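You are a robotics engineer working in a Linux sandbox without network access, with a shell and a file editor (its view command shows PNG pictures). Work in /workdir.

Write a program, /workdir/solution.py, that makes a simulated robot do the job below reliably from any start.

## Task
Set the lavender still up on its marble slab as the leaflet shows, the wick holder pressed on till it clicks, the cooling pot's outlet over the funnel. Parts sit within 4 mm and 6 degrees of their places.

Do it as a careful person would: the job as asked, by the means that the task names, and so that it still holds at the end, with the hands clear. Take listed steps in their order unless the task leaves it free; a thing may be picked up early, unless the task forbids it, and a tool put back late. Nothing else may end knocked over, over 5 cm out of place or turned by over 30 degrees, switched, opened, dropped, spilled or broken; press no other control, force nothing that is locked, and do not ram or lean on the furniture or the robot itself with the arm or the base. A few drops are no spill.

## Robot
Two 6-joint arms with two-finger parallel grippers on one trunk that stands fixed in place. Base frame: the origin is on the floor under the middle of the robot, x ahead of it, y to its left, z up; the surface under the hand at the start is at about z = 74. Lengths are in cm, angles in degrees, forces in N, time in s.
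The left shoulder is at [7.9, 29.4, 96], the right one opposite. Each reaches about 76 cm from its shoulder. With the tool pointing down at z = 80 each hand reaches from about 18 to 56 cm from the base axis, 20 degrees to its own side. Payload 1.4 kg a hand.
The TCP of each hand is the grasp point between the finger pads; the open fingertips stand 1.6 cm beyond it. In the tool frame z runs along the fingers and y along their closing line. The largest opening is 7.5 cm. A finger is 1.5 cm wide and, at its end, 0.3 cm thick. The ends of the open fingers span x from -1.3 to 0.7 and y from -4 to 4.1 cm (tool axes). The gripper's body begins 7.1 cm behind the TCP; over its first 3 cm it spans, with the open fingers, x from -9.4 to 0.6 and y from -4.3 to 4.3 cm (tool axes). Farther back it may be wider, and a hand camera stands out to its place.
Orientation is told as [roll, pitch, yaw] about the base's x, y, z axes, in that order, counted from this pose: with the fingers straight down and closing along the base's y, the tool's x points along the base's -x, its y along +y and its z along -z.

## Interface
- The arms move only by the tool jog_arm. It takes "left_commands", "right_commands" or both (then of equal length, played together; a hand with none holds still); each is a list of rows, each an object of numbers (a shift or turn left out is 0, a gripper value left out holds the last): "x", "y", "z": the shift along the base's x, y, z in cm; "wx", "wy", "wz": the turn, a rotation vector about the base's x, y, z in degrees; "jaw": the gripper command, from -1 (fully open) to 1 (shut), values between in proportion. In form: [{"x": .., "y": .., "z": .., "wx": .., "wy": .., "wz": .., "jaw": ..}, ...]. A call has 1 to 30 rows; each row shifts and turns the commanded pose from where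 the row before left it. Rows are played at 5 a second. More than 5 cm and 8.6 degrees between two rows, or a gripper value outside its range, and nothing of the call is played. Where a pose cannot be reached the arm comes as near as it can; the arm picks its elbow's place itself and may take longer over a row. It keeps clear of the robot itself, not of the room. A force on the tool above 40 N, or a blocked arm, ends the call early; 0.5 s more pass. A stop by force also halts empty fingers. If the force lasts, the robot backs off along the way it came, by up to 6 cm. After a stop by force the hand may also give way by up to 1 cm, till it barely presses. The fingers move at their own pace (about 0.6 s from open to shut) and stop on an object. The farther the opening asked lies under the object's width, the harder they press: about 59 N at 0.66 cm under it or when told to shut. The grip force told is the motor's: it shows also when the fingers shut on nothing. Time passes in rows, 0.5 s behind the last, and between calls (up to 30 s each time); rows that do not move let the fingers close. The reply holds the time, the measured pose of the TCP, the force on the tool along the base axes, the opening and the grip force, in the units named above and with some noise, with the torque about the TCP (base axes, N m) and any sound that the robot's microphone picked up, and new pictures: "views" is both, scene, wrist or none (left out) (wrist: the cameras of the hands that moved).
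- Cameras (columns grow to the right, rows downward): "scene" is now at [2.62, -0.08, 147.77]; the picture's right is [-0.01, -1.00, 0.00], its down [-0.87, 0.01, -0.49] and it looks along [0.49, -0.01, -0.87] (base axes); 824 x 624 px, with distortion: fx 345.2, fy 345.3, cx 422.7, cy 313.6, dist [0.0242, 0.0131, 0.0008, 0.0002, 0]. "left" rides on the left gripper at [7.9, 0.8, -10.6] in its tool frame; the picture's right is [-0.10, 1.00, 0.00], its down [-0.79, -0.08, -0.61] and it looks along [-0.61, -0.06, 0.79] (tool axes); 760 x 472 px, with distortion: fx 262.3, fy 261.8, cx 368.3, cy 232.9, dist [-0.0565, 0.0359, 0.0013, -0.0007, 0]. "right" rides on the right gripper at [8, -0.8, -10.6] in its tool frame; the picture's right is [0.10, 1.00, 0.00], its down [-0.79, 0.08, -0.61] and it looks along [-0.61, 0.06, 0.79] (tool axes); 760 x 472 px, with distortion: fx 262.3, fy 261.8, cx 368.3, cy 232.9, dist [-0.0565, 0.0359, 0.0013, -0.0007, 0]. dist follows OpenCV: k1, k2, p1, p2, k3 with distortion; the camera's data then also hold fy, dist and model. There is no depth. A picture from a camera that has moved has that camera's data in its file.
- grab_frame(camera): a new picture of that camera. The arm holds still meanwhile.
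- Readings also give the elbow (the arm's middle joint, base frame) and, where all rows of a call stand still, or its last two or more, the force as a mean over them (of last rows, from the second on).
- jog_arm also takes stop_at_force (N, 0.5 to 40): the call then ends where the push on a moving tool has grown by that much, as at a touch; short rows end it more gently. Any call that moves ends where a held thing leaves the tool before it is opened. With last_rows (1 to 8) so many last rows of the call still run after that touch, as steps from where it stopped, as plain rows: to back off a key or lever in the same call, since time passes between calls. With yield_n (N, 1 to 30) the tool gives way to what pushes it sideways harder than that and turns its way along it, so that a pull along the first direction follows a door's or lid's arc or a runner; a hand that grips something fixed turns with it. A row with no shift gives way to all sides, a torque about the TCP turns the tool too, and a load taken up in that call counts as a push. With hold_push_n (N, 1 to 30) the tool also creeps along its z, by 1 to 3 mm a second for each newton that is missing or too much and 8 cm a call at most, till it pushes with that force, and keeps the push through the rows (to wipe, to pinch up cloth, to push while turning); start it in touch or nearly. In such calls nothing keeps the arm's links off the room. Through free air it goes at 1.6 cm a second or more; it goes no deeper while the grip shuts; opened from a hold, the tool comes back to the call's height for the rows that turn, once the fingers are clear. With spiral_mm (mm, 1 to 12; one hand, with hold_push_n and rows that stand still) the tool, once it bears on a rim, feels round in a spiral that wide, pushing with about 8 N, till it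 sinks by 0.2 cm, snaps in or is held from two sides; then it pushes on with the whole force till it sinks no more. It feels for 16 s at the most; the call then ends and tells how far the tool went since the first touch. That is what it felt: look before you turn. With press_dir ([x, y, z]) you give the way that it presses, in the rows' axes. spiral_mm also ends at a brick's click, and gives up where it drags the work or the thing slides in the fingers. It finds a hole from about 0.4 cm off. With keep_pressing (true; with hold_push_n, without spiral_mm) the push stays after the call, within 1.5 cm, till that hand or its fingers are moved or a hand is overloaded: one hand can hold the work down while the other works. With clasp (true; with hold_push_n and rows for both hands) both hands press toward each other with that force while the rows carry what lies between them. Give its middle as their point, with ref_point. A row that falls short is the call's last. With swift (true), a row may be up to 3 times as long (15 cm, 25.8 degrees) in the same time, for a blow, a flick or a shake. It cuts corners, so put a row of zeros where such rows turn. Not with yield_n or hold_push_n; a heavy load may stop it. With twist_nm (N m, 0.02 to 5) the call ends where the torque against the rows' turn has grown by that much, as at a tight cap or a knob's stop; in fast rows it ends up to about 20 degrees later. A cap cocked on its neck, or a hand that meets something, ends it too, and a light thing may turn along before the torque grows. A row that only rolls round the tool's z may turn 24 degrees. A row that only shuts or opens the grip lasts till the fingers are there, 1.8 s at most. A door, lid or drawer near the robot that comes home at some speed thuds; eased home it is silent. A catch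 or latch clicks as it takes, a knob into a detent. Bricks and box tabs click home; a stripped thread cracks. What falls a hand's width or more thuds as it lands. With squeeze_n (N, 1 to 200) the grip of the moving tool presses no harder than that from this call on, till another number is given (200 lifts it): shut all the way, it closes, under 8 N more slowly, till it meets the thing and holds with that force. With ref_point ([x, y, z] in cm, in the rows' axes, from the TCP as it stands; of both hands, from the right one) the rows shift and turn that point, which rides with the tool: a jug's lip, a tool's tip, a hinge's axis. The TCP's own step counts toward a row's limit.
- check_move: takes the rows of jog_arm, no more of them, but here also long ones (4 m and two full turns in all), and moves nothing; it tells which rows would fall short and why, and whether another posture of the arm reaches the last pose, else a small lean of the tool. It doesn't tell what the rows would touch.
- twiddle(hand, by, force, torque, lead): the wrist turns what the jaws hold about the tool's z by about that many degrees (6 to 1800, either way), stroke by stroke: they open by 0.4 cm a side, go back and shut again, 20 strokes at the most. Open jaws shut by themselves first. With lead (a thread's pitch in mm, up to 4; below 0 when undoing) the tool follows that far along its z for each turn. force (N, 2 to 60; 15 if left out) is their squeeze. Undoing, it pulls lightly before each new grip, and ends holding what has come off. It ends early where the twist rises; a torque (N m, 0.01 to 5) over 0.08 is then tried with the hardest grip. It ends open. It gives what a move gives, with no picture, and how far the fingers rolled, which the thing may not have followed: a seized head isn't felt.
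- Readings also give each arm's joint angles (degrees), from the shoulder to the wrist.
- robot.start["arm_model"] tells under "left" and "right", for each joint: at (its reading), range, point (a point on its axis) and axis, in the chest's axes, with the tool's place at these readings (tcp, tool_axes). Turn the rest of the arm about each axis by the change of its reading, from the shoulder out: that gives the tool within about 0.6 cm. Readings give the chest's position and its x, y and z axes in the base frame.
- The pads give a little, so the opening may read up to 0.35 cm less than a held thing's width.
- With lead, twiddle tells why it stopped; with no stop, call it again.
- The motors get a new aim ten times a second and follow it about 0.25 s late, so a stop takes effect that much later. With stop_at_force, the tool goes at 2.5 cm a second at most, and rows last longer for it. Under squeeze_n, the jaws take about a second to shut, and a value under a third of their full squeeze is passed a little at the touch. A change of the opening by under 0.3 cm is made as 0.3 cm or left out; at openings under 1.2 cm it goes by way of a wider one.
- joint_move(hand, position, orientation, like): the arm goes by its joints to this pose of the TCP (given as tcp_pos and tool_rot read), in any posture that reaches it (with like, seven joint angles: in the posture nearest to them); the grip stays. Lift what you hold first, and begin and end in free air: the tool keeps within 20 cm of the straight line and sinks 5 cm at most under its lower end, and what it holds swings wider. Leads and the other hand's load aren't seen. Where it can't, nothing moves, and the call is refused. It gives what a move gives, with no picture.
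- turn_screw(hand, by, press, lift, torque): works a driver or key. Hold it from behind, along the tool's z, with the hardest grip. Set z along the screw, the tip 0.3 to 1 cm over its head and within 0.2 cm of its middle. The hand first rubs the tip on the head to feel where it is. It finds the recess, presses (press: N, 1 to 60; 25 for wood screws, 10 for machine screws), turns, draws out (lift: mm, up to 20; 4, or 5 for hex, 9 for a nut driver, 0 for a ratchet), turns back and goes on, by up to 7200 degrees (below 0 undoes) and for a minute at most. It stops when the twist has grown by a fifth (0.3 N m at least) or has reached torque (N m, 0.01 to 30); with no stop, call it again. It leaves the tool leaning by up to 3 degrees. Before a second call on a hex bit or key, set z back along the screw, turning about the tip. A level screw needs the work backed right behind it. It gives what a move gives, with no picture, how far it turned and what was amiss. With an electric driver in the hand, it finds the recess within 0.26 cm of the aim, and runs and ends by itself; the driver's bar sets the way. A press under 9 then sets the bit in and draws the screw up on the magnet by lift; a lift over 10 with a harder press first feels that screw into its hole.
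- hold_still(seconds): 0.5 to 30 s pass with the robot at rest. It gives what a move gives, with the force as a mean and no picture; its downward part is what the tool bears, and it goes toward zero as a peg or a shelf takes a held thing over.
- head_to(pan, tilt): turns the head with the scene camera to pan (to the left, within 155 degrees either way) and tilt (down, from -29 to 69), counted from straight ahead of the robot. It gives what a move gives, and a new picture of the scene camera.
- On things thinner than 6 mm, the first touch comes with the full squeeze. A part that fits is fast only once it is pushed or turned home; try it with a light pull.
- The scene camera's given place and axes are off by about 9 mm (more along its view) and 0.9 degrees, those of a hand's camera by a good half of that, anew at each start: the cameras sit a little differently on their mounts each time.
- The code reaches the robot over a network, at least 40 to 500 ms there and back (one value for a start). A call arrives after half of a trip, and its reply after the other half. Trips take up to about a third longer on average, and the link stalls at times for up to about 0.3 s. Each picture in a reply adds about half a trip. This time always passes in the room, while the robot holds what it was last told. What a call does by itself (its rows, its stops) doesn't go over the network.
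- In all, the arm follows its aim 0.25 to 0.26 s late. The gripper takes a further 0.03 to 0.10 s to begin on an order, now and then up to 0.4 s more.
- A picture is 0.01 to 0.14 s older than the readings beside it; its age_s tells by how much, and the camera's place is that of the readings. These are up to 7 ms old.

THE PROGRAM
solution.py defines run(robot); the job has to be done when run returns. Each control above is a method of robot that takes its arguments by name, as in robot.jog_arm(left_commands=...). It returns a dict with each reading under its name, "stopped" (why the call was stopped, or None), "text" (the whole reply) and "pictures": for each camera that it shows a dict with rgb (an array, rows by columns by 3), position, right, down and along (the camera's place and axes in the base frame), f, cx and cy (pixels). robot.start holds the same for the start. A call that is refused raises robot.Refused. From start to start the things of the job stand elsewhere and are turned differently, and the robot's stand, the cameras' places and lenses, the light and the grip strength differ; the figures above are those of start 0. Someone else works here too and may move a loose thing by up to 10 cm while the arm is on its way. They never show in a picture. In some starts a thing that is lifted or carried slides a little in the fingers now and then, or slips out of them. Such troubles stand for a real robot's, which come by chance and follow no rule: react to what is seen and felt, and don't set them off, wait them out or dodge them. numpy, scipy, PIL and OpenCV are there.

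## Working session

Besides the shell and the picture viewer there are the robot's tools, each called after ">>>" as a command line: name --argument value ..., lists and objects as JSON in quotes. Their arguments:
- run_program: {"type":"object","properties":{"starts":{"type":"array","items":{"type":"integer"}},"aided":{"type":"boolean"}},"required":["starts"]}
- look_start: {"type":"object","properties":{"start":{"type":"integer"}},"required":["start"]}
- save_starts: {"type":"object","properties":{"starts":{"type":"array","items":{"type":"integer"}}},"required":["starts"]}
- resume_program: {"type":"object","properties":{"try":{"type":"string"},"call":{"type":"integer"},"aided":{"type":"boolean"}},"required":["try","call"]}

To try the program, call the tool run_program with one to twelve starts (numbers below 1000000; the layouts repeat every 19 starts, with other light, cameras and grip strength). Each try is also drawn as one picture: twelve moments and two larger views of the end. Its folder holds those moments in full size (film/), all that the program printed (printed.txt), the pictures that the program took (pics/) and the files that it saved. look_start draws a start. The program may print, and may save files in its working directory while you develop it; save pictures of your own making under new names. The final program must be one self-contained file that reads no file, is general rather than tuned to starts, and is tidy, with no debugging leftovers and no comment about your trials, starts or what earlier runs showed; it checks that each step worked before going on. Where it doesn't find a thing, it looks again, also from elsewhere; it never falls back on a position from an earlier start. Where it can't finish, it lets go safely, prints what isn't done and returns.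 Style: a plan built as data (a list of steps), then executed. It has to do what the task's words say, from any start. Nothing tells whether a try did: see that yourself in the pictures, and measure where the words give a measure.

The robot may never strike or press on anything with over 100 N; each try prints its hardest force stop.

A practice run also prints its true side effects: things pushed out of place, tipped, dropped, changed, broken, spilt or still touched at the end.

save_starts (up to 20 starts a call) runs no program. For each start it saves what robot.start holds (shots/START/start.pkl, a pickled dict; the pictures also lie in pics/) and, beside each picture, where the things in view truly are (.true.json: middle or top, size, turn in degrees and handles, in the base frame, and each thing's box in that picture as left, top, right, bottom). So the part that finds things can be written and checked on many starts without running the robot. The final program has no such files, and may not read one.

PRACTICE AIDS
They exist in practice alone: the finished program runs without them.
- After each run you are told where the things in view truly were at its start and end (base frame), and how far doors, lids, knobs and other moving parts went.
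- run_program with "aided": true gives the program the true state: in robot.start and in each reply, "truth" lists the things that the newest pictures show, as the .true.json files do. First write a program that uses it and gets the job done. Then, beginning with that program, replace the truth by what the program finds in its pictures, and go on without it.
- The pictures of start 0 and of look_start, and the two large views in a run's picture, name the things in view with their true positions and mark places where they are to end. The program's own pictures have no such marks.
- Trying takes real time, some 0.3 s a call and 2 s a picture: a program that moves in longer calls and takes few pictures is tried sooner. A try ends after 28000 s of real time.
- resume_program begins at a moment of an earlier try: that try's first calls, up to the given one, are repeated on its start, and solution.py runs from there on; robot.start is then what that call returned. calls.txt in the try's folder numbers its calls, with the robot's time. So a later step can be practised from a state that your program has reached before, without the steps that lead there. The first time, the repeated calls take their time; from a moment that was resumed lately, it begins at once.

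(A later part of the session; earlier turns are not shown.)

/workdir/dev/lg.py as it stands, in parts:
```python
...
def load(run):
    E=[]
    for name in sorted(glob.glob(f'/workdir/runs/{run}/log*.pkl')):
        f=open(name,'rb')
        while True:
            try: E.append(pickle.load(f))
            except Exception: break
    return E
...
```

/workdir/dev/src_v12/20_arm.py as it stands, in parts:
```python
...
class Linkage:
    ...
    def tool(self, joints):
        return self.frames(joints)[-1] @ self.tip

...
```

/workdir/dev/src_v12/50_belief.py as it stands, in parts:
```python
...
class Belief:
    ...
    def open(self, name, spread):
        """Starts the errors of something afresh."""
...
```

```bash
cd /workdir/dev; export OMP_NUM_THREADS=1 OPENBLAS_NUM_THREADS=1; ls ../runs/044_start112 | head -20; python lg.py 044_start112 44 90 | cut -c1-230
```

```text
calls.txt
film
film.png
log00.pkl
log01.pkl
log02.pkl
log03.pkl
pics
printed.txt
solution.py
44 t110 r355 attempt/advance/place/release/glide 7r  [44.17 -1.82 82.85] F [ 0.  0. -2.] w 6.36 
   see44 sla46 pip51 ped60 pot33 dom58 fun47 fla31 the54 bur61 | true-sla [-0.6  9.3  2. ] err [ 0.05 -0.02 -0.03] tilt 0/0.0
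PLAN wick holder onto burner left cost 4.9 pitch 52
45 t125 r395 attempt/advance/pick/take_hold/go/catch_up 0r  [44.34 -1.97 83.19] F [ 0.  1. -3.] w 6.36 
46 t129 r407 attempt/advance/pick/take_hold/go/travel 17r  [72.84 27.11 80.65] F [0. 1. 1.] w 4.08 
   see46 col35 wic59 | true-sla [28.4 38.2 -0.1] err [-0.2   0.16  0.04] tilt 0/0.0
47 t132 r415 attempt/advance/pick/take_hold/glide 8r  [72.42 27.38 76.59] F [-7.  1.  3.] w 4.08 
   see47 wic32 | true-sla [28.4 38.2 -0.1] err [-0.14  0.18  0.04] tilt 0/0.0
48 t134 r420 attempt/advance/pick/take_hold/glide 4r  [72.85 27.25 76.25] F [-9.  1.  3.] w 4.08 
49 t135 r424 attempt/advance/pick/take_hold/set_opening 1r {'squeeze_n': 60.0} [72.88 27.28 76.27] F [-6.  0.  2.] w 2.01 
50 t137 r432 attempt/advance/pick/glide 7r  [73.07 27.32 81.38] F [ 2.  1. -3.] w 2.01 
   load -0.34
   see50 col67 wic41 | true-sla [28.6 38.2  4.8] err [-0.12  0.25 -0.05] tilt 1/0.7
51 t143 r456 attempt/advance/place/carry/go/travel 19r  [43.58 -1.85 82.04] F [ 3. -2. -3.] w 1.97 
   load 0.01
   see51 sla43/9 boi38 pip60 pip48 bur47 coi56 dom56 fla42 fun44 the43 wic37 | true-bur [0.1 0.  3.4] err [-0.37  0.15  0.08] tilt 2/1.9
52 t145 r470 attempt/advance/place/lower/glide 5r  [43.73 -1.94 81.34] F [-0.  0.  2.] w 1.97 
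   load 0.09
   see52 sla46 boi66 pip58 pip47 bur44 coi49 dom67 fla43 fun33 the48 wic47 | true-bur [ 0.1 -0.4  2.9] err [-0.41  0.23 -0.03] tilt 0/9.3
53 t148 r480 attempt/advance/place/lower/poise/trim/trim 3r  [44.28 -1.78 81.31] F [-1.  1.  3.] w 1.97 
54 t149 r484 attempt/advance/place/lower/poise/trim/trim 3r  [44.31 -1.88 81.37] F [-1.  1.  0.] w 1.97 
55 t150 r489 attempt/advance/place/lower/poise/trim/trim 3r  [43.94 -2.09 81.53] F [0. 0. 1.] w 1.97 
56 t152 r494 attempt/advance/place/lower/poise/trim/trim 3r  [43.97 -2.1  81.09] F [-1.  1.  2.] w 1.97 
57 t153 r499 attempt/advance/place/lower/sink/trim/trim 3r  [43.97 -2.11 81.04] F [-2.  2.  4.] w 1.97 
58 t154 r504 attempt/advance/place/lower/sink/trim/trim 3r  [44.03 -2.15 81.  ] F [-4.  3.  6.] w 1.97 
59 t155 r509 attempt/advance/place/lower/look 1r  [44.04 -2.16 81.  ] F [-2.  3.  6.] w 1.97 
   see59 sla45 boi47 pip58 bur41 pip45 dom56 fla52 fun47 wic49 | true-bur [ 0.6 -0.3  2.6] err [-0.32  0.12 -0.06] tilt 3/7.4
60 t160 r528 attempt/advance/place/lower/press/push 18r  [44.04 -2.17 80.89] F [-1.  2.  6.] w 1.97 
61 t165 r545 attempt/advance/place/lower/press/push 18r  [44.16 -2.25 80.39] F [ 2. -2.  2.] w 1.97 
62 t169 r562 attempt/advance/place/lower/press/push 19r  [44.15 -2.23 80.38] F [ 3. -3.  4.] w 1.97 
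63 t172 r576 attempt/advance/place/lower/press/push 23r  [43.28 -1.66 80.11] F [2. 0. 1.] w 1.97 stopped in row 12 (left hand): the arm was blocked; the commanded pose is now the measured one
64 t173 r582 attempt/advance/place/lower/press 3r  [44.32 -2.45 80.93] F [-4.  6.  3.] w 1.97 
65 t175 r589 attempt/advance/place/glide 4r  [44.62 -2.9  81.6 ] F [-0.  1. -2.] w 1.97 
   see65 sla44 boi46 pip62 pip48 dom60 wic19 fun45 fla53 bur44 | true-bur [ 1.1 -1.1  3.2] err [-0.25  0.19 -0.3 ] tilt 28/7.1
66 t178 r606 attempt/advance/place/lower/glide 6r  [43.52 -2.02 80.48] F [ 1. -0.  3.] w 1.97 
   see66 sla38 boi49 pip58 bur48 pip41 coi54 dom61 fla40 the70 wic47 | true-bur [ 0.4 -0.4  2.4] err [-0.75  0.25 -0.2 ] tilt 22/20.5
67 t181 r623 attempt/advance/place/lower/poise/trim/trim 3r  [44.1  -2.04 80.76] F [-3.  3.  2.] w 1.97 
68 t182 r631 attempt/advance/place/lower/poise/trim/trim 3r  [44.16 -2.01 80.41] F [-2.  3.  2.] w 1.97 
69 t183 r638 attempt/advance/place/lower/poise/trim/trim 3r  [43.76 -2.18 80.75] F [0. 1. 0.] w 1.97 
70 t184 r645 attempt/advance/place/lower/poise/trim/trim 3r  [44.09 -2.1  81.19] F [-2.  2.  2.] w 1.97 
71 t186 r650 attempt/advance/place/lower/sink/trim/trim 3r  [44.45 -2.26 80.25] F [-3.  3.  5.] w 1.97 
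72 t187 r658 attempt/advance/place/lower/sink/glide 5r  [43.04 -4.07 83.07] F [-3.  3.  4.] w 1.97 stopped in row 5 (left hand): the force on the tool passed its limit at 46 N (the readings are from after the stop); the commanded 
PRINT Trouble with the wick holder: stopped in row 5 (left hand): the force on the tool passed its limit at 46 N (the readings are from after the stop); the commanded pose is now the measured one.
73 t189 r664 attempt/recover/lift/glide 4r  [43.16 -3.9  83.89] F [ 2. -2. -4.] w 1.97 
74 t195 r694 attempt/recover/set_down/shed/go/travel 17r  [53.09 26.31 81.65] F [-0. -0.  1.] w 1.97 
75 t198 r709 attempt/recover/set_down/shed/glide 10r  [52.54 26.23 75.99] F [-3.  1.  9.] w 1.97 
76 t200 r717 attempt/recover/set_down/shed/withdraw/set_opening 1r  [52.56 26.16 76.15] F [ 0. -0. -0.] w 4.05 
77 t203 r723 attempt/recover/set_down/shed/withdraw/lift/glide 11r  [52.95 26.38 86.55] F [-0. -0. -4.] w 4.05 
78 t204 r726 attempt/find/search_from_head/park/go/catch_up 0r  [53.22 26.41 87.85] F [ 3.  0. -1.] w 4.05 
79 t207 r735 attempt/find/search_from_head/park/go/travel 15r  [ 25.12  48.13 100.01] F [ 1. -1. -2.] w 4.05 
80 t208 r742 attempt/find/search_from_head 0r  [ 25.05 -48.31 100.6 ] F [-0.  0. -1.] w 7.51 
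   see80 lea72 sla59 pip72 pip55 pot53 coi39 tri67 boi52 ped58 col48 dom53 sie51 bur49 fla50 fun51 the47 wic61 | true-sla [ 7.1 37.2 -0.1] err [0.16 0.3  0.05] tilt 0/0.0
81 t212 r751 attempt/find/track_down/close_views/peer/go/catch_up 0r  [ 25.1   48.12 100.07] F [ 0. -0. -3.] w 4.05 
82 t215 r762 attempt/find/track_down/close_views/peer/go/travel 13r  [50.18 26.77 81.33] F [0. 0. 1.] w 7.45 
   see82 boi53 col40 fla44 fun41 | true-sla [ 7.1 37.2 -0.1] err [0.16 0.3  0.05] tilt 0/0.0
83 t217 r767 attempt/find/track_down/close_views/peer/go/catch_up 0r  [50.19 26.77 81.31] F [0. 1. 2.] w 7.45 
84 t220 r776 attempt/find/track_down/close_views/peer/go/travel 12r  [51.47 28.57 81.03] F [-6. -0.  1.] w 7.45 
   see84 boi63 col58 tri43 dom42 fla38 fun40 | true-sla [ 7.1 37.2 -0.1] err [0.15 0.29 0.05] tilt 0/0.0
PLAN wick holder onto burner left cost 1.2 pitch 25
85 t234 r826 attempt/advance/pick/take_hold/go/catch_up 0r  [51.55 28.65 81.02] F [-4. -1.  0.] w 7.45 
86 t237 r836 attempt/advance/pick/take_hold/go/travel 11r  [51.55 26.5  80.25] F [ 5.  0. -2.] w 4.05 
   see86 boi58 col51 dom67 fla38 fun37 wic68 | true-sla [ 7.1 37.2 -0.1] err [0.05 0.18 0.05] tilt 0/0.0
87 t240 r845 attempt/advance/pick/take_hold/glide 7r  [51.88 26.43 76.73] F [-1.  0.  2.] w 4.05 
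   see87 boi51 col49 wic68 | true-sla [ 7.1 37.2 -0.1] err [0.05 0.17 0.06] tilt 0/0.0
88 t242 r851 attempt/advance/pick/take_hold/glide 4r  [51.57 26.58 75.77] F [-1. -1.  5.] w 4.05 
89 t243 r854 attempt/advance/pick/take_hold/trim 3r  [51.6  26.62 75.84] F [-2. -1.  3.] w 4.05 
90 t245 r857 attempt/advance/pick/take_hold/trim 3r  [51.61 26.59 75.86] F [-1. -1.  1.] w 4.05 
```

```bash
cd /workdir/dev; export OMP_NUM_THREADS=1 OPENBLAS_NUM_THREADS=1; python lg.py 044_start105 278 345 | cut -c1-210
```

```text
278 t637 r2496 attempt/advance/slide/take_hold/trim 3r  [ 63.22 -35.74  78.96] F [0. 0. 0.] w 4.49 
279 t638 r2499 attempt/advance/slide/take_hold/set_opening 1r {'squeeze_n': 60.0} [ 63.19 -35.71  78.95] F [-1.  0. -0.] w 2.51 
280 t643 r2516 attempt/advance/slide/glide 21r  [ 54.54 -35.32  78.95] F [ 6.  1. -3.] w 2.51 
281 t644 r2520 attempt/advance/slide/release/set_opening 1r  [ 54.53 -35.28  78.91] F [ 1. -1. -0.] w 4.49 
282 t646 r2526 attempt/advance/slide/release/glide 7r  [ 54.57 -35.21  83.86] F [-0. -1. -4.] w 4.49 
   see282 the56 pip69 | true-sla [ 30.5 -25.1   0.1] err [0.22 0.3  0.03] tilt 0/0.0
PLAN thermometer onto pipe right cost 11.0 pitch 58
283 t656 r2556 attempt/advance/pick/take_hold/go/catch_up 0r  [ 54.74 -35.24  84.09] F [-0.  1. -1.] w 4.49 
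284 t660 r2566 attempt/advance/pick/take_hold/go/travel 14r  [ 76.6  -38.75  82.21] F [3. 0. 2.] w 5.0 
   see284 the6 | true-sla [ 30.5 -25.1   0.1] err [0.22 0.3  0.03] tilt 0/0.0
PRINT Trouble with the thermometer: the thermometer is not where it should be.
285 t661 r2570 attempt/recover/withdraw/set_opening 1r  [ 76.39 -38.73  81.79] F [ 2. -0.  1.] w 5.0 
286 t662 r2572 attempt/find/search_from_head/park/go/catch_up 0r  [ 76.38 -38.72  81.77] F [ 2. -0.  2.] w 5.0 
287 t666 r2581 attempt/find/search_from_head/park/go/travel 18r  [ 25.05 -48.08 100.05] F [ 3. -2.  2.] w 5.0 
288 t667 r2585 attempt/find/search_from_head 0r  [ 25.03 -48.07 100.05] F [ 4. -2.  1.] w 5.0 
   see288 lea63 sla50 pip57 pip84 pot34 coi63 boi64 tri44 dom59 fla56 fun49 the62 | true-sla [ 30.5 -25.1   0.1] err [0.15 0.26 0.05] tilt 0/0.0
PLAN thermometer onto pipe right cost 12.7 pitch 58
289 t681 r2626 attempt/advance/pick/take_hold/go/catch_up 0r  [ 24.86 -48.03 100.03] F [ 3. -2.  1.] w 5.0 
290 t685 r2638 attempt/advance/pick/take_hold/go/travel 18r  [ 76.96 -38.37  83.51] F [ 1. -1.  3.] w 5.0 
   see290 the14 | true-sla [ 30.5 -25.1   0.1] err [0.15 0.26 0.05] tilt 0/0.0
PRINT Trouble with the thermometer: the thermometer is not where it should be.
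291 t686 r2641 attempt/recover/withdraw/set_opening 1r  [ 76.8  -38.35  83.1 ] F [0. 0. 2.] w 5.0 
292 t687 r2643 attempt/find/search_from_head/park/go/catch_up 0r  [ 76.8  -38.35  83.07] F [1. 0. 2.] w 5.0 
293 t692 r2653 attempt/find/search_from_head/park/go/travel 18r  [ 25.13 -47.91 100.06] F [ 4. -1.  2.] w 5.0 
294 t693 r2656 attempt/find/search_from_head 0r  [ 25.08 -47.89 100.05] F [ 4. -2.  1.] w 5.0 
   see294 lea63 sla49 pip58 pip84 pot36 coi58 boi65 tri42 dom63 fla55 fun49 the63 | true-sla [ 30.5 -25.1   0.1] err [0.16 0.27 0.05] tilt 0/0.0
295 t696 r2665 attempt/find/track_down/close_views/peer/go/catch_up 0r  [ 25.06 -47.9  100.04] F [ 4. -2.  1.] w 5.0 
296 t700 r2675 attempt/find/track_down/close_views/peer/go/travel 16r  [ 36.47 -12.25  85.21] F [1. 1. 2.] w 7.5 
   see296 sla42 pot52 pip73 boi58 tri41 ped58 fla43 bur44 fun44 | true-sla [ 30.5 -25.1   0.1] err [0.16 0.27 0.05] tilt 0/0.0
297 t701 r2678 attempt/find/track_down/close_views/peer/go/catch_up 0r  [ 36.39 -12.29  85.11] F [ 1. -0.  3.] w 7.5 
298 t704 r2686 attempt/find/track_down/close_views/peer/go/travel 13r  [ 37.96 -23.83  91.34] F [ 1.  1. -2.] w 7.5 
   see298 sla45 pip61 pot47 ped56 boi40 tri38 fla55 col25 dom53 fun60 | true-sla [ 30.5 -25.1   0.1] err [0.17 0.27 0.05] tilt 0/0.0
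299 t720 r2736 attempt/find/track_down/close_views/peer/go/catch_up 0r  [ 38.12 -23.89  91.54] F [ 1.  1. -2.] w 7.5 
300 t723 r2743 attempt/find/track_down/close_views/peer/go/travel 11r  [ 39.08 -24.02  80.27] F [ 0. -1.  2.] w 7.5 
   see300 sla45 pip70 pot44 ped60 tri49 fla51 fun52 | true-sla [ 30.5 -25.1   0.1] err [0.16 0.27 0.05] tilt 0/0.0
301 t724 r2747 attempt/find/track_down/close_views/peer/park/go/catch_up 0r  [ 39.09 -24.01  80.26] F [ 1. -1.  3.] w 7.5 
302 t727 r2753 attempt/find/track_down/close_views/peer/park/go/travel 13r  [ 24.98 -48.01  99.87] F [ 2.  1. -2.] w 7.5 
303 t728 r2755 attempt/find/track_down/close_views/peer/go/catch_up 0r  [ 24.05  47.72 100.34] F [-0.  0.  1.] w 4.27 
304 t735 r2774 attempt/find/track_down/close_views/peer/go/travel 25r  [ 35.52 -18.27  86.82] F [-2.  7. -0.] w 7.48 
   see304 sla44 pot52 boi58 pip71 tri51 col43 ped58 fla39 bur57 fun39 | true-sla [ 30.5 -25.1   0.1] err [0.17 0.29 0.05] tilt 0/0.0
305 t754 r2831 attempt/find/track_down/close_views/peer/park/go/catch_up 0r  [ 35.49 -18.52  86.9 ] F [-2.  4. -0.] w 7.48 
306 t761 r2849 attempt/find/track_down/close_views/peer/park/go/travel 26r  [24.99 48.01 99.93] F [4. 2. 1.] w 7.48 
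307 t762 r2850 attempt/find/track_down/close_views/peer/go/catch_up 0r  [ 24.99 -48.23 100.31] F [ 2.  0. -1.] w 7.5 
308 t765 r2859 attempt/find/track_down/close_views/peer/go/travel 13r  [ 35.51 -12.97  91.23] F [3. 2. 1.] w 7.5 
   see308 sla45 pot45 pip73 boi57 tri44 ped56 fla48 fun55 | true-sla [ 30.5 -25.1   0.1] err [0.17 0.29 0.05] tilt 0/0.0
309 t767 r2863 attempt/find/track_down/close_views/peer/go/catch_up 0r  [ 35.54 -12.95  91.24] F [3. 2. 0.] w 7.5 
310 t771 r2875 attempt/find/track_down/close_views/peer/go/travel 19r  [ 48.75 -26.36  91.63] F [-7.  3. -2.] w 7.5 
   see310 pip44 pot44 coi51 fla64 fun65 dom60 | true-sla [ 30.5 -25.1   0.1] err [0.17 0.29 0.05] tilt 0/0.0
311 t785 r2917 attempt/find/track_down/close_views/peer/go/catch_up 0r  [ 48.81 -26.4   91.66] F [-7.  2. -1.] w 7.5 
312 t789 r2927 attempt/find/track_down/close_views/peer/go/travel 17r  [ 63.07 -38.38  91.22] F [-6.  1. -1.] w 7.5 
   see312  | true-sla [ 30.5 -25.1   0.1] err [0.17 0.29 0.05] tilt 0/0.0
PLAN thermometer onto pipe right cost 14.3 pitch 60
313 t801 r2962 attempt/advance/pick/take_hold/go/catch_up 0r  [ 63.12 -38.49  91.19] F [-5.  2. -0.] w 7.5 
314 t804 r2968 attempt/advance/pick/take_hold/go/travel 8r  [ 76.59 -38.83  82.46] F [-3. -1.  2.] w 5.0 
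   see314 the45 | true-sla [ 30.5 -25.1   0.1] err [0.25 0.32 0.04] tilt 0/0.0
315 t806 r2976 attempt/advance/pick/take_hold/glide 8r  [ 76.6  -38.18  77.85] F [-5.  1.  2.] w 5.0 
   see315 the53 | true-sla [ 30.5 -25.1   0.1] err [0.35 0.32 0.04] tilt 0/0.0
316 t809 r2981 attempt/advance/pick/take_hold/glide 5r  [ 76.34 -38.49  76.76] F [-7.  1.  3.] w 5.0 
317 t810 r2984 attempt/advance/pick/take_hold/trim 3r  [ 75.86 -38.6   75.58] F [-5.  1.  5.] w 5.0 
318 t811 r2987 attempt/advance/pick/take_hold/trim 3r  [ 76.19 -38.63  75.96] F [-3.  1.  1.] w 5.0 
319 t812 r2991 attempt/advance/pick/take_hold/trim 4r  [ 76.26 -38.66  76.42] F [ 8. -1. -3.] w 5.0 
320 t814 r2996 attempt/advance/pick/take_hold/set_opening 1r {'squeeze_n': 22} [ 76.29 -38.71  76.48] F [ 6. -0.  1.] w 2.88 
321 t816 r3004 attempt/advance/pick/glide 7r  [ 76.7  -38.78  81.99] F [ 5. -1. -4.] w 2.88 
   load 0.27
   see321 the76 | true-sla [ 30.9 -25.2   5.7] err [ 0.48  0.34 -0.04] tilt 1/1.2
322 t822 r3022 attempt/advance/place/carry/go/travel 19r  [ 45.43  -5.42 105.72] F [5. 2. 1.] w 2.87 
   load 0.21
   see322 pip60 dom59 the79 | true-pip [0.1 6.7 7.9] err [-0.26 -0.07  0.03] tilt 1/0.6
323 t824 r3030 attempt/advance/place/lower/glide 5r  [ 45.13  -5.31 104.23] F [2. 2. 2.] w 2.87 
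   load 0.17
   see323 pip59 dom53 the79 | true-pip [-0.3  6.8  6.4] err [-0.17 -0.09  0.01] tilt 1/0.2
324 t826 r3039 attempt/advance/place/lower/poise/trim/trim 3r  [ 45.13  -5.38 104.22] F [0. 1. 0.] w 2.87 
325 t827 r3043 attempt/advance/place/lower/poise/trim/trim 3r  [ 45.1   -5.35 104.21] F [-0. -1. -1.] w 2.87 
326 t829 r3048 attempt/advance/place/lower/sink/trim/trim 3r  [ 45.21  -5.31 103.67] F [-1. -1.  1.] w 2.87 
327 t830 r3060 attempt/advance/place/lower/sink/trim/trim 3r  [ 45.21  -5.28 103.53] F [-2. -2.  2.] w 2.87 
328 t831 r3080 attempt/advance/place/lower/sink/trim/trim 3r  [ 45.33  -5.26 102.83] F [-1. -2.  1.] w 2.87 
329 t832 r3096 attempt/advance/place/lower/sink/glide 3r  [ 45.18  -5.28 102.66] F [4. 2. 1.] w 2.87 
330 t833 r3106 attempt/advance/place/lower/look 1r  [ 45.19  -5.27 102.66] F [4. 3. 2.] w 2.87 
   see330 pip64 dom50 the74 | true-pip [-0.2  6.8  4.8] err [-0.24 -0.08 -0.02] tilt 1/0.2
331 t835 r3124 attempt/advance/place/release/set_opening 1r  [ 45.23  -5.34 102.63] F [1. 0. 0.] w 5.07 
332 t837 r3130 attempt/advance/place/release/glide 7r  [ 45.27  -5.31 107.14] F [-4. -1. -2.] w 5.07 
   see332 pip54 the62 | true-pip [-0.2  6.8  4.8] err [-0.24 -0.09 -0.04] tilt 0/0.1
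PLAN pipe rest onto  right cost 2.5 pitch 47
333 t839 r3136 attempt/advance/slide/take_hold/go/catch_up 0r  [ 45.27  -5.3  107.16] F [-4. -2. -3.] w 5.07 
334 t843 r3146 attempt/advance/slide/take_hold/go/travel 17r  [ 54.84 -35.52  83.62] F [ 1. -1.  3.] w 4.49 
   see334 sla49 pot51 fla40 fun41 pip72
335 t846 r3155 attempt/advance/slide/take_hold/glide 7r  [ 54.78 -35.54  79.38] F [-0.  0.  2.] w 4.49 
   see335 sla58 pot53 fla54 fun62 pip77
336 t849 r3161 attempt/advance/slide/take_hold/glide 4r  [ 54.86 -35.42  78.82] F [ 0. -1.  3.] w 4.49 
337 t850 r3166 attempt/advance/slide/take_hold/set_opening 1r {'squeeze_n': 60.0} [ 54.86 -35.39  78.8 ] F [-3. -1.  5.] w 2.53 
338 t855 r3185 attempt/advance/slide/glide 20r  [ 62.83 -36.09  78.92] F [-10.   2.   2.] w 2.53 
339 t856 r3187 attempt/advance/slide/release/set_opening 1r  [ 62.85 -36.05  78.75] F [-6.  1.  1.] w 4.54 
340 t858 r3193 attempt/advance/slide/release/glide 8r  [ 62.94 -36.08  83.66] F [ 1. -0. -3.] w 4.54 
   see340 pip69
341 t860 r3197 search_from_head/park/go/catch_up 0r  [ 62.96 -36.08  83.71] F [ 1. -0. -3.] w 4.54 
342 t863 r3204 search_from_head/park/go/travel 14r  [ 24.97 -48.09 100.04] F [ 3. -2.  1.] w 4.54 
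343 t864 r3208 search_from_head 0r  [ 24.94 -48.08 100.05] F [ 4. -2.  2.] w 4.54 
   see343 lea64 sla49 pip50 pip82 pot32 coi50 boi64 tri45 dom54 fla60 the33 fun50
PRINT The still is set up.
```

```bash
cd /workdir/dev; export OMP_NUM_THREADS=1 OPENBLAS_NUM_THREADS=1; python sv.py 044_start105:284,290,314 044_start112:50,52,59
```

```text
(no output)
```

View /workdir/pics/a.png

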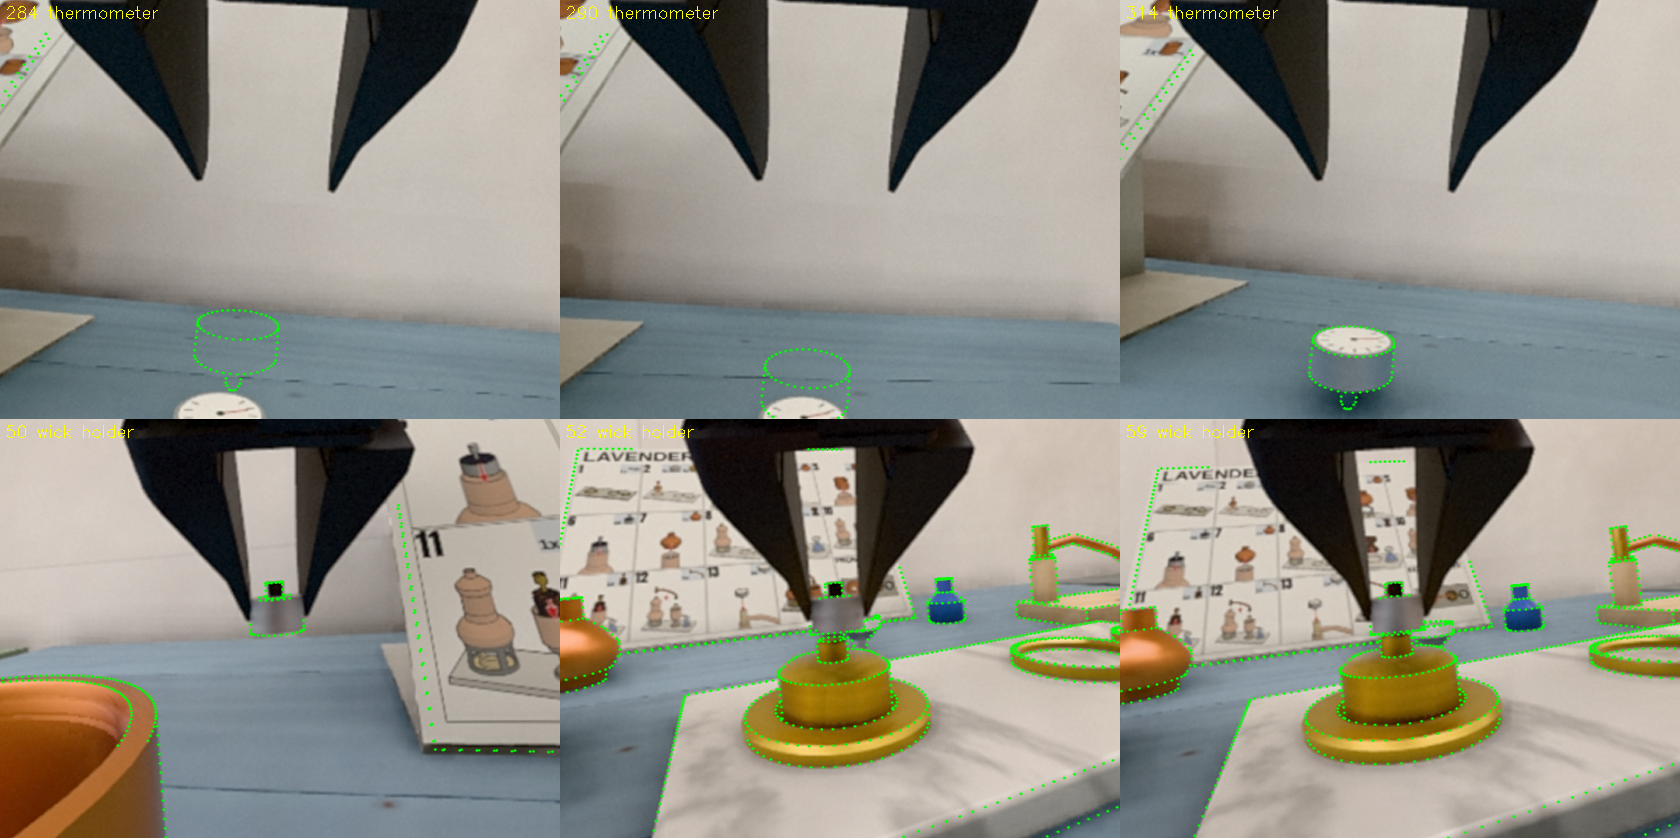

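```bash
cd /workdir/dev; export OMP_NUM_THREADS=1 OPENBLAS_NUM_THREADS=1; cat > st.py <<'E'
"""per transfer statistics"""
from lg import *
from multiprocessing import Pool
def one(run):
    out=[]; cur=None
    for name in sorted(glob.glob(f'/workdir/runs/{run}/log*.pkl')):
        f=open(name,'rb')
        while True:
            try: e=pickle.load(f)
            except Exception: break
            if e[0]=='plan':
                t=e[3]; cur=dict(run=run,part=t.step.part,onto=t.step.onto,pitch=round(float(np.degrees(np.arccos(-t.tool[2,2])))),cost=round(float(t.cost),1),lower=0,press=0,trouble='',n=e[1],stops=[],fmax=0); out.append(cur)
            if cur and e[0]=='call':
                st=e[9]
                cur['lower']+=st.endswith('lower/look'); cur['press']+=st.endswith('press/push')
                if e[5].get('stopped'): cur['stops'].append(e[5]['stopped'][30:75])
            if cur and e[0]=='print' and 'Trouble' in e[3]: cur['trouble']+=e[3].split(':',1)[1][:50]
    return out
if __name__=='__main__':
    runs=[p.split('/')[-1] for pat in sys.argv[1:] for p in sorted(glob.glob(f'/workdir/runs/{pat}'))]
    with Pool(2) as p: R=sum(p.map(one,runs,1),[])
    pickle.dump(R,open('st.pkl','wb'))
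    for part in [s.part for s in PLAN]:
        rows=[r for r in R if r['part']==part and r['onto']]
        print(part,len(rows),'retry',[(r['run'][-3:],r['pitch'],r['lower']) for r in rows if r['lower']>1])
    print([(r['pitch'],r['lower'],r['press']) for r in sorted(R,key=lambda r:r['pitch']) if r['part']=='wick holder' and r['onto']])
    for r in R:
        if r['stops'] and not all('left the tool' in s or 'left th' in s for s in r['stops']): print(r)
E
ls ../runs | sed 's/_start.*//' | uniq -c | tail -16 | tr '\n' ' '; python st.py '044_*' '039_*' '03[0-4]_*' '02[5-9]_*'
```

```text
      1 025       1 026       4 027       1 028       5 029       3 030       1 031       1 032       1 033       1 034       7 035       8 036      10 037       8 038      10 039      11 044 burner 25 retry []
wick holder 25 retry []
trivet 23 retry []
boiler 22 retry []
column 22 retry []
sieve 22 retry []
dome 22 retry []
flask 21 retry []
funnel 21 retry [('t60', 47, 2)]
pedestal 21 retry []
pot 21 retry [('t78', 35, 2)]
coil 23 retry [('t62', 75, 2)]
pipe 25 retry [('108', 70, 2)]
thermometer 22 retry []
[(15, 1, 4), (15, 1, 2), (15, 1, 1), (15, 1, 2), (15, 1, 3), (15, 1, 1), (15, 1, 3), (25, 1, 1), (25, 1, 2), (25, 1, 3), (25, 1, 1), (25, 1, 3), (25, 1, 1), (35, 1, 3), (35, 1, 1), (35, 0, 0), (35, 1, 2), (35, 1, 2), (35, 1, 3), (42, 1, 3), (42, 1, 2), (42, 1, 3), (42, 1, 3), (42, 1, 3), (52, 1, 4)]
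{'run': '044_start112', 'part': 'wick holder', 'onto': 'burner', 'pitch': 52, 'cost': 4.9, 'lower': 1, 'press': 4, 'trouble': ' stopped in row 5 (left hand): the force on the to', 'n': 44, 'stops': [' the arm was blocked; the commanded pose is n', 'the force on the tool passed its limit at 46 '], 'fmax': 0}
{'run': '039_start67', 'part': 'wick holder', 'onto': 'burner', 'pitch': 42, 'cost': 2.0, 'lower': 1, 'press': 3, 'trouble': '', 'n': 43, 'stops': [' the force on the tool passed its limit at 40'], 'fmax': 0}
{'run': '027_start48', 'part': 'wick holder', 'onto': 'burner', 'pitch': 42, 'cost': 2.0, 'lower': 1, 'press': 3, 'trouble': '', 'n': 65, 'stops': ['the arm was blocked; the commanded pose is no'], 'fmax': 0}
```

```bash
cd /workdir/dev; export OMP_NUM_THREADS=1 OPENBLAS_NUM_THREADS=1; cat > wk.py <<'E'
from lg import *
from multiprocessing import Pool
def one(run):
    out=[]; pitch=0
    for name in sorted(glob.glob(f'/workdir/runs/{run}/log*.pkl'))[:2]:
        f=open(name,'rb')
        while True:
            try: e=pickle.load(f)
            except Exception: break
            if e[0]=='plan': pitch=round(float(np.degrees(np.arccos(-e[3].tool[2,2]))))
            if e[0]=='see' and e[2]=='wick holder' and e[10].endswith('lower/watch/study') and last.endswith('lower/look'):
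                F,T=e[8],e[9]; h=F['wick holder'][2,3]-F['burner'][2,3]-2.4
                tr=np.array(T['wick holder']['centre'])-T['burner']['centre'] if 'wick holder' in T and 'burner' in T else None
                out.append(f'{run} p{pitch} h {h:.2f} off {(F["wick holder"]-F["burner"])[:2,3].round(2)} true {tr}')
            if e[0]=='call':
                last=e[9]
                if last.endswith('press/push'): out.append(f'{e[5].get("heard") or "-"}{"!" if e[5]["stopped"] else ""}')
    return ' '.join(out)
if __name__=='__main__':
    runs=[p.split('/')[-1] for pat in sys.argv[1:] for p in sorted(glob.glob(f'/workdir/runs/{pat}'))]
    with Pool(2) as p:
        for r in p.map(one,runs,1):
            if r: print(r)
E
python wk.py '044_*' '039_*' '03[0-4]_*' '02[0-9]_*'; python - <<'E'
from lg import *
np.set_printoptions(precision=1,suppress=True,linewidth=200)
E=load('044_start105')
for e in E:
    if e[1] in (284,285,290,291,314,315):
        if e[0]=='follow': d=e[3]; print(e[1],'q0',d['q0'],'goal',d['goal'],'q',d['q'],'cmd',d['cmd'],'sense',d['sense'])
        if e[0]=='call': print(e[1],'joints',e[5]['right_joint angles'],[l for l in e[5]['text'].split('\n') if 'reach' in l or 'short' in l])
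        if e[0]=='see': print(e[1],'age',e[4].get('age_s'))
E
```

```text
044_start104 p35 h 0.68 off [0.12 0.04] true [0.  0.  2.4] - - snap
044_start105 p42 h 0.67 off [ 0.1  -0.14] true [0.  0.  2.4] - - snap
044_start106 p35 h 0.64 off [ 0.06 -0.05] true [0.  0.  2.4] snap
044_start107 p15 h 0.68 off [0.02 0.01] true [0.  0.  2.4] - - - snap
044_start108 p35 h 0.69 off [ 0.02 -0.  ] true [0.  0.  2.4] - snap
044_start109 p35 h 0.66 off [ 0.08 -0.05] true [ 0.1 -0.1  2.4] - snap
044_start110 p25 h 0.49 off [-0.03 -0.05] true [0.  0.  2.2] snap
044_start111 p25 h 0.62 off [ 0.01 -0.01] true [0.  0.  2.4] - snap
044_start112 p52 h 0.80 off [ 0.17 -0.15] true [ 0.6 -0.3  2.6] - - - -! 044_start112 p25 h 0.76 off [-0.06  0.07] true [0.  0.  2.4] - - snap
044_start113 p25 h 0.62 off [-0.06  0.04] true [0.  0.  2.3] snap
044_start114 p15 h 0.62 off [-0.01 -0.  ] true [0.  0.1 2.4] - snap
039_start60 p15 h 0.59 off [-0.03  0.01] true [0.  0.  2.3] snap
039_start61 p15 h 0.67 off [-0.01 -0.01] true [0.  0.  2.4] - snap
039_start62 p35 h 0.61 off [ 0.09 -0.07] true [-0.1 -0.1  2.4] - - snap
039_start63 p42 h 0.71 off [ 0.1  -0.09] true [0.1 0.  2.4] - snap
039_start64 p15 h 0.75 off [0.04 0.04] true [0.  0.  2.4] - - snap
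039_start65 p25 h 0.67 off [-0.    0.05] true [0.  0.  2.4] - - snap
039_start67 p42 h 0.92 off [ 0.11 -0.12] true [ 0.1 -0.1  2.7] - - snap!
039_start77 p25 h 0.61 off [ 0.08 -0.05] true [0.  0.  2.4] snap
039_start78 p15 h 0.60 off [ 0.05 -0.06] true [0.  0.  2.4] snap
039_start86 p42 h 0.67 off [ 0.05 -0.08] true [ 0.  -0.1  2.4] - - snap
032_start31 p15 h 0.58 off [0.01 0.01] true [0.  0.  2.3] - - snap
027_start48 p42 h 0.79 off [-0.06  0.01] true [ 0.1 -0.2  2.5] - - -!
284 joints [-7.1, 80.4, 0.0, 27.1, 15.0, 89.8, -0.5] []
284 q0 [ -3.6  31.3 104.1   5.3 100.3  11.1] goal [-7.  79.9 28.8 15.  89.9 -0.3] q [-7.1 80.4 26.9 15.  89.7 -0.5] cmd [-6.7 81.9 27.4 16.  89.  -1.1] sense [ 1.  1. -1.  1. -1. -1.]
284 age 0.045
285 joints [-7.1, 80.4, 0.0, 27.6, 15.0, 89.8, -0.5] []
290 joints [-5.7, 79.9, 0.0, 25.9, 15.4, 95.2, 3.0] []
290 q0 [-43.    7.3  92.2  80.6  90.3  -2.8] goal [-6.  79.6 29.6 14.6 95.2  2.9] q [-5.7 80.1 25.6 15.5 95.2  3. ] cmd [-5.6 81.5 28.2 13.5 96.   3.7] sense [ 1.  1. -1. -1.  1.  1.]
290 age 0.048
291 joints [-5.7, 80.0, 0.0, 26.4, 15.3, 95.2, 3.0] []
314 joints [-8.2, 77.5, 0.0, 33.5, 9.8, 84.7, -3.0] []
314 q0 [-9.3 46.5 60.4 34.9 85.5 -6. ] goal [-8.2 77.7 34.8  9.9 84.7 -3.3] q [-8.2 77.5 33.5  9.8 84.6 -3. ] cmd [-7.9 79.7 33.4  8.8 83.8 -2.5] sense [ 1.  1. -1. -1. -1.  1.]
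314 age 0.017
315 joints [-7.6, 83.0, 0.0, 32.4, 6.1, 84.7, -3.4] []
315 q0 [-8.2 77.5 33.5  9.8 84.6 -3. ] goal [-7.8 83.1 33.1  6.3 84.6 -3.2] q [-7.6 83.1 32.2  6.3 84.7 -3.4] cmd [-7.4 85.1 31.8  5.2 84.4 -3.9] sense [ 1.  1. -1. -1. -1. -1.]
315 age 0.026
```

```bash
cd /workdir/dev; cat src/42_fit.py src/50_belief.py
```

```text
@dataclass
class Fit:
    """A pose that suits a picture, with what the picture alone says about it."""
    frame: np.ndarray
    information: np.ndarray
    pull: np.ndarray
    quality: float
    surprise: float
    outline: Outline

    @property
    def merit(self):
        return self.quality - 0.006 * self.surprise

    def evidence(self, expected):
        """Information matrix and vector about the expected pose, capped for the shapes' flaws."""
        view, middle = self.outline.view, self.outline.middle(self.frame)
        sight = middle - view.eye[:3, 3]
        pixels = self.outline.drawn(self.frame)[0]
        flaw = (0.3 / (norm(pixels.std(0)) + 1) + 0.002) * max(0.5 / self.quality, 1) ** 2 * self.outline.part.gloss
        floor = block_diag(np.eye(3) * (0.2 * norm(sight) / view.focal[0] + 0.01) ** 2
                           + np.outer(sight, sight) * flaw ** 2, np.eye(3) * (1.5 * flaw) ** 2)
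        lever = carried(self.frame[:3, 3] - middle)
        cap = np.linalg.inv(np.eye(6) + self.information @ lever @ floor @ lever.T)
        return cap @ self.information, cap @ (self.information @ motion_between(expected, self.frame) + self.pull)


def guesses(outline, part, expected, spread, others):
    """Poses within the spread at which an outline roughly meets the picture, and by how many pixels.

    Colours count only for a part that is down on the table, since they are judged against its top.
    """
    view, middle = outline.view, outline.middle(expected)
    jacobian = outline.drawn(expected)[2]
    metric = (jacobian.T * outline.weights) @ jacobian / outline.weights.sum()
    blur = np.sqrt(np.trace(metric @ spread))
    if blur < 1.2:
        return [expected], blur
    slopes = (view.pixels(middle + 1e-3 * np.eye(3)) - view.pixels(middle)).T * 1e3
    shifting = slopes @ carried(middle - expected[:3, 3])[:3]
    shift_spread = shifting @ spread @ shifting.T + 0.3 * np.eye(2)
    gain = spread @ shifting.T @ np.linalg.inv(shift_spread)
    root = np.linalg.cholesky(spread - gain @ shifting @ spread + 1e-10 * np.eye(6))
    sizes, modes = np.linalg.eigh(root.T @ metric @ root)
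    reach = int(min(3.5 * np.sqrt(shift_spread.diagonal().max()) + 2, REACH))
    shifts = np.stack(np.meshgrid(*[np.arange(-reach, reach + 1)] * 2), -1)
    base = -0.006 * np.sum(shifts @ np.linalg.inv(shift_spread) * shifts, axis=-1)
    if blur > 2.5 and part.paint and apply(expected, part.skin)[:, 2].min() < TABLE + 2.5:
        base += 0.6 * paint_score(view, part, expected, reach, others)

    def tried(amounts):
        frame = nudged(expected, root @ amounts)
        score = (outline.overlap(frame, reach) + base - 0.006 * amounts @ amounts).astype(np.float32)
        return [(height, nudged(frame, gain @ shift), amounts) for shift, height in zip(*summits(score, 2))]

    found = tried(np.zeros(6))
    for mode in modes.T[:-4:-1]:
        count = int(min(np.percentile(abs(jacobian @ root @ mode), 95) * 1.2, 8))
        best = max(found, key=first)[2]
        found += [each for k in range(-count, count + 1) if k for each in tried(best + 3 * k / count * mode)]
    found.sort(key=first, reverse=True)
    likely = [frame for height, frame, _ in found[:4] if height > found[0][0] - 0.12]
    return [expected] + likely, np.sqrt(sizes[:-1].sum() + 1)


def fit(view, part, expected, spread, others=()):
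    """The best fit of a part to a view, or None where too little of it would show.

    The spread is widened, so that the fit says what the picture shows rather than what was expected.
    """
    outline = Outline(view, part, expected, others)
    if not outline.enough:
        return None
    spread = 2.5 * spread + np.diag(np.repeat([0.06, 0.004], 3) ** 2)
    stiffness, fits = np.linalg.inv(spread), []
    starts, blur = guesses(outline, part, expected, spread, others)
    for frame in starts:
        if blur > 1.2:
            frame = settle(outline, frame, expected, stiffness, [w for w in (8, 5, 3, 2) if w < 1 + blur])[0]
        again = outline if frame is expected else Outline(view, part, frame, others)
        if again.enough:
            frame, information, quality = settle(again, frame, expected, stiffness, (1.5, 1, 1))
            strain = motion_between(expected, frame)
            fits.append(Fit(frame, information, stiffness @ strain, quality, strain @ stiffness @ strain, again))
    return max(fits, key=lambda each: each.merit, default=None)


class Fingers:
    """The outline of the open fingers, which shows how a camera sits on its hand."""
    paint, middle, radius, gloss = None, np.zeros(3), 5.0, 1.0

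    @staticmethod
    def edges(eye, gap):
        rows = []
        for side, (start, end) in product((1, -1), zip(FINGER, FINGER[1:])):
            count = max(3, int(norm(end - start) / gap))
            points = start + (np.arange(count)[:, None] + 0.5) / count * (end - start) + (0, WIDEST / 2, 0)
            rows.append(np.c_[points, np.tile(np.r_[unit(end - start), 1], (count, 1))] * (1, side, 1, 1, side, 1, 1))
        return np.vstack(rows)


# ------------------------------------------------------------------------------------- belief

# An arm's errors: joint offsets, flex under its weight, backlash, base shift, and the slack that is left.
OFFSETS, FLEX, BACKLASH, BASE, SLACK = slice(0, 6), slice(6, 12), slice(12, 18), slice(18, 21), slice(21, 27)
SLACK_SPREAD = spreads(0.15, 0.3)
ARM_SPREAD = block_diag(np.diag(np.r_[[2.2] * 6, 0.01, 0.15, 0.15, 0.4, 0.4, 0.4, [0.12] * 6, 0.2, 0.2, 0.3] ** 2),
                        SLACK_SPREAD)


class Belief:
    """A Kalman filter over the errors of both arms and the poses of cameras and things.

    A camera or thing either stands in the room or rides with a hand; its pose and its errors
    are then kept in that hand's tool frame.
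    """

    def __init__(self):
        self.covariance, self.slots = np.zeros((0, 0)), {}
        self.errors, self.postures, self.frames, self.carriers = {}, {}, {}, {}
        for hand in SIDES:
            self.errors[hand] = np.zeros(len(ARM_SPREAD))
            self.postures[hand] = STRAIGHT_AHEAD, np.zeros(6)
            self.open(hand, ARM_SPREAD)
            self.put(hand + " camera", MOUNTS[hand], spreads((0.35, 0.35, 0.45), 0.35), hand)

    def open(self, name, spread):
        """Starts the errors of something afresh."""
        if name not in self.slots:
            self.slots[name] = slice(len(self.covariance), len(self.covariance) + len(spread))
            self.covariance = np.pad(self.covariance, (0, len(spread)))
        slot = self.slots[name]
        self.covariance[slot], self.covariance[:, slot] = 0, 0
        self.covariance[slot, slot] = spread

    def put(self, name, frame, spread, carrier=None):
        self.frames[name], self.carriers[name] = frame, carrier
        self.open(name, spread)

    def doubt(self, name, spread):
        self.covariance[self.slots[name], self.slots[name]] += spread

    def moved(self, hand, joints, sense):
        """Takes a new reading of an arm; its slack is forgotten as the posture changes."""
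        kept = np.exp(-norm(joints - self.postures[hand][0]) / 25)
        self.postures[hand] = joints, sense
        slot = np.arange(len(self.covariance))[self.slots[hand]][SLACK]
        self.errors[hand][SLACK] *= kept
        self.covariance[slot] *= kept
        self.covariance[:, slot] *= kept
        self.covariance[np.ix_(slot, slot)] += (1 - kept ** 2) * SLACK_SPREAD

    def bias(self, hand, joints):
        """By how much the joints truly stand off their readings."""
        errors = self.errors[hand]
        return errors[OFFSETS] + errors[FLEX] * LINKAGES[hand].weight_moments(joints)

    def tool(self, hand, joints):
        """The true pose of a tool at these readings."""
        errors, sense = self.errors[hand], self.postures[hand][1]
        tool = LINKAGES[hand].tool(joints + self.bias(hand, joints) + errors[BACKLASH] * sense)
        return nudged(tool, errors[SLACK] + np.r_[errors[BASE], 0, 0, 0])

    def posture(self, hand, tool):
        """The readings at which a tool truly has this pose; NaN where there are none."""
        linkage = LINKAGES[hand]
        joints = linkage.solve(tool) - self.bias(hand, self.postures[hand][0])
        for _ in range(3):
            if np.isfinite(joints).all():
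                joints = joints + np.linalg.solve(linkage.jacobian(joints + self.bias(hand, joints), tool[:3, 3]),
                                                  motion_between(self.tool(hand, joints), tool))
        return joints

    def locate(self, name):
        """The pose of something in the room, and how it depends on the filter's errors."""
        slopes = np.zeros((6, len(self.covariance)))
        if name in SIDES:
            (joints, sense), linkage = self.postures[name], LINKAGES[name]
            tool = self.tool(name, joints)
            turning = linkage.jacobian(joints + self.bias(name, joints), tool[:3, 3])
            slopes[:, self.slots[name]] = np.c_[turning, turning * linkage.weight_moments(joints), turning * sense,
                                                np.eye(6, 3), np.eye(6)]
            return tool, slopes
        base = np.eye(4)
        if self.carriers[name]:
            base, slopes = self.locate(self.carriers[name])
            slopes = carried(base[:3, :3] @ self.frames[name][:3, 3]) @ slopes
        slopes[:, self.slots[name]] = block_diag(base[:3, :3], base[:3, :3])
        return base @ self.frames[name], slopes

    def frame(self, name):
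        return self.locate(name)[0]

    def against(self, name, other):
        """The pose of something, and how the errors move it as seen from something else."""
        (frame, slopes), (base, base_slopes) = self.locate(name), self.locate(other)
        return frame, slopes - carried(frame[:3, 3] - base[:3, 3]) @ base_slopes

    def hand_over(self, name, carrier):
        """Lets a thing ride with a hand from now on, or stand in the room."""
        frame, slopes = self.against(name, carrier) if carrier else self.locate(name)
        back = np.linalg.inv(self.frame(carrier)) if carrier else np.eye(4)
        change = np.eye(len(self.covariance))
        change[self.slots[name]] = block_diag(back[:3, :3], back[:3, :3]) @ slopes
        self.covariance = change @ self.covariance @ change.T
        self.frames[name], self.carriers[name] = back @ frame, carrier

    def learn(self, slopes, information, vector):
        """Takes in evidence, in information form, about the quantities slopes @ errors."""
        shared = self.covariance @ slopes.T
        gain = shared @ np.linalg.inv(np.eye(len(slopes)) + information @ slopes @ shared)
        self.covariance -= gain @ information @ shared.T
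        self.covariance = (self.covariance + self.covariance.T) / 2
        correction = gain @ vector
        for name, slot in self.slots.items():
            if name in SIDES:
                self.errors[name] += correction[slot]
            else:
                self.frames[name] = nudged(self.frames[name], correction[slot])

    def tie(self, name, other, frame, spread):
        """Takes in that a thing has this pose and is fixed to another, within a spread."""
        now, slopes = self.against(name, other) if other else self.locate(name)
        information = np.linalg.inv(spread)
        self.learn(slopes, information, information @ motion_between(now, frame))
```

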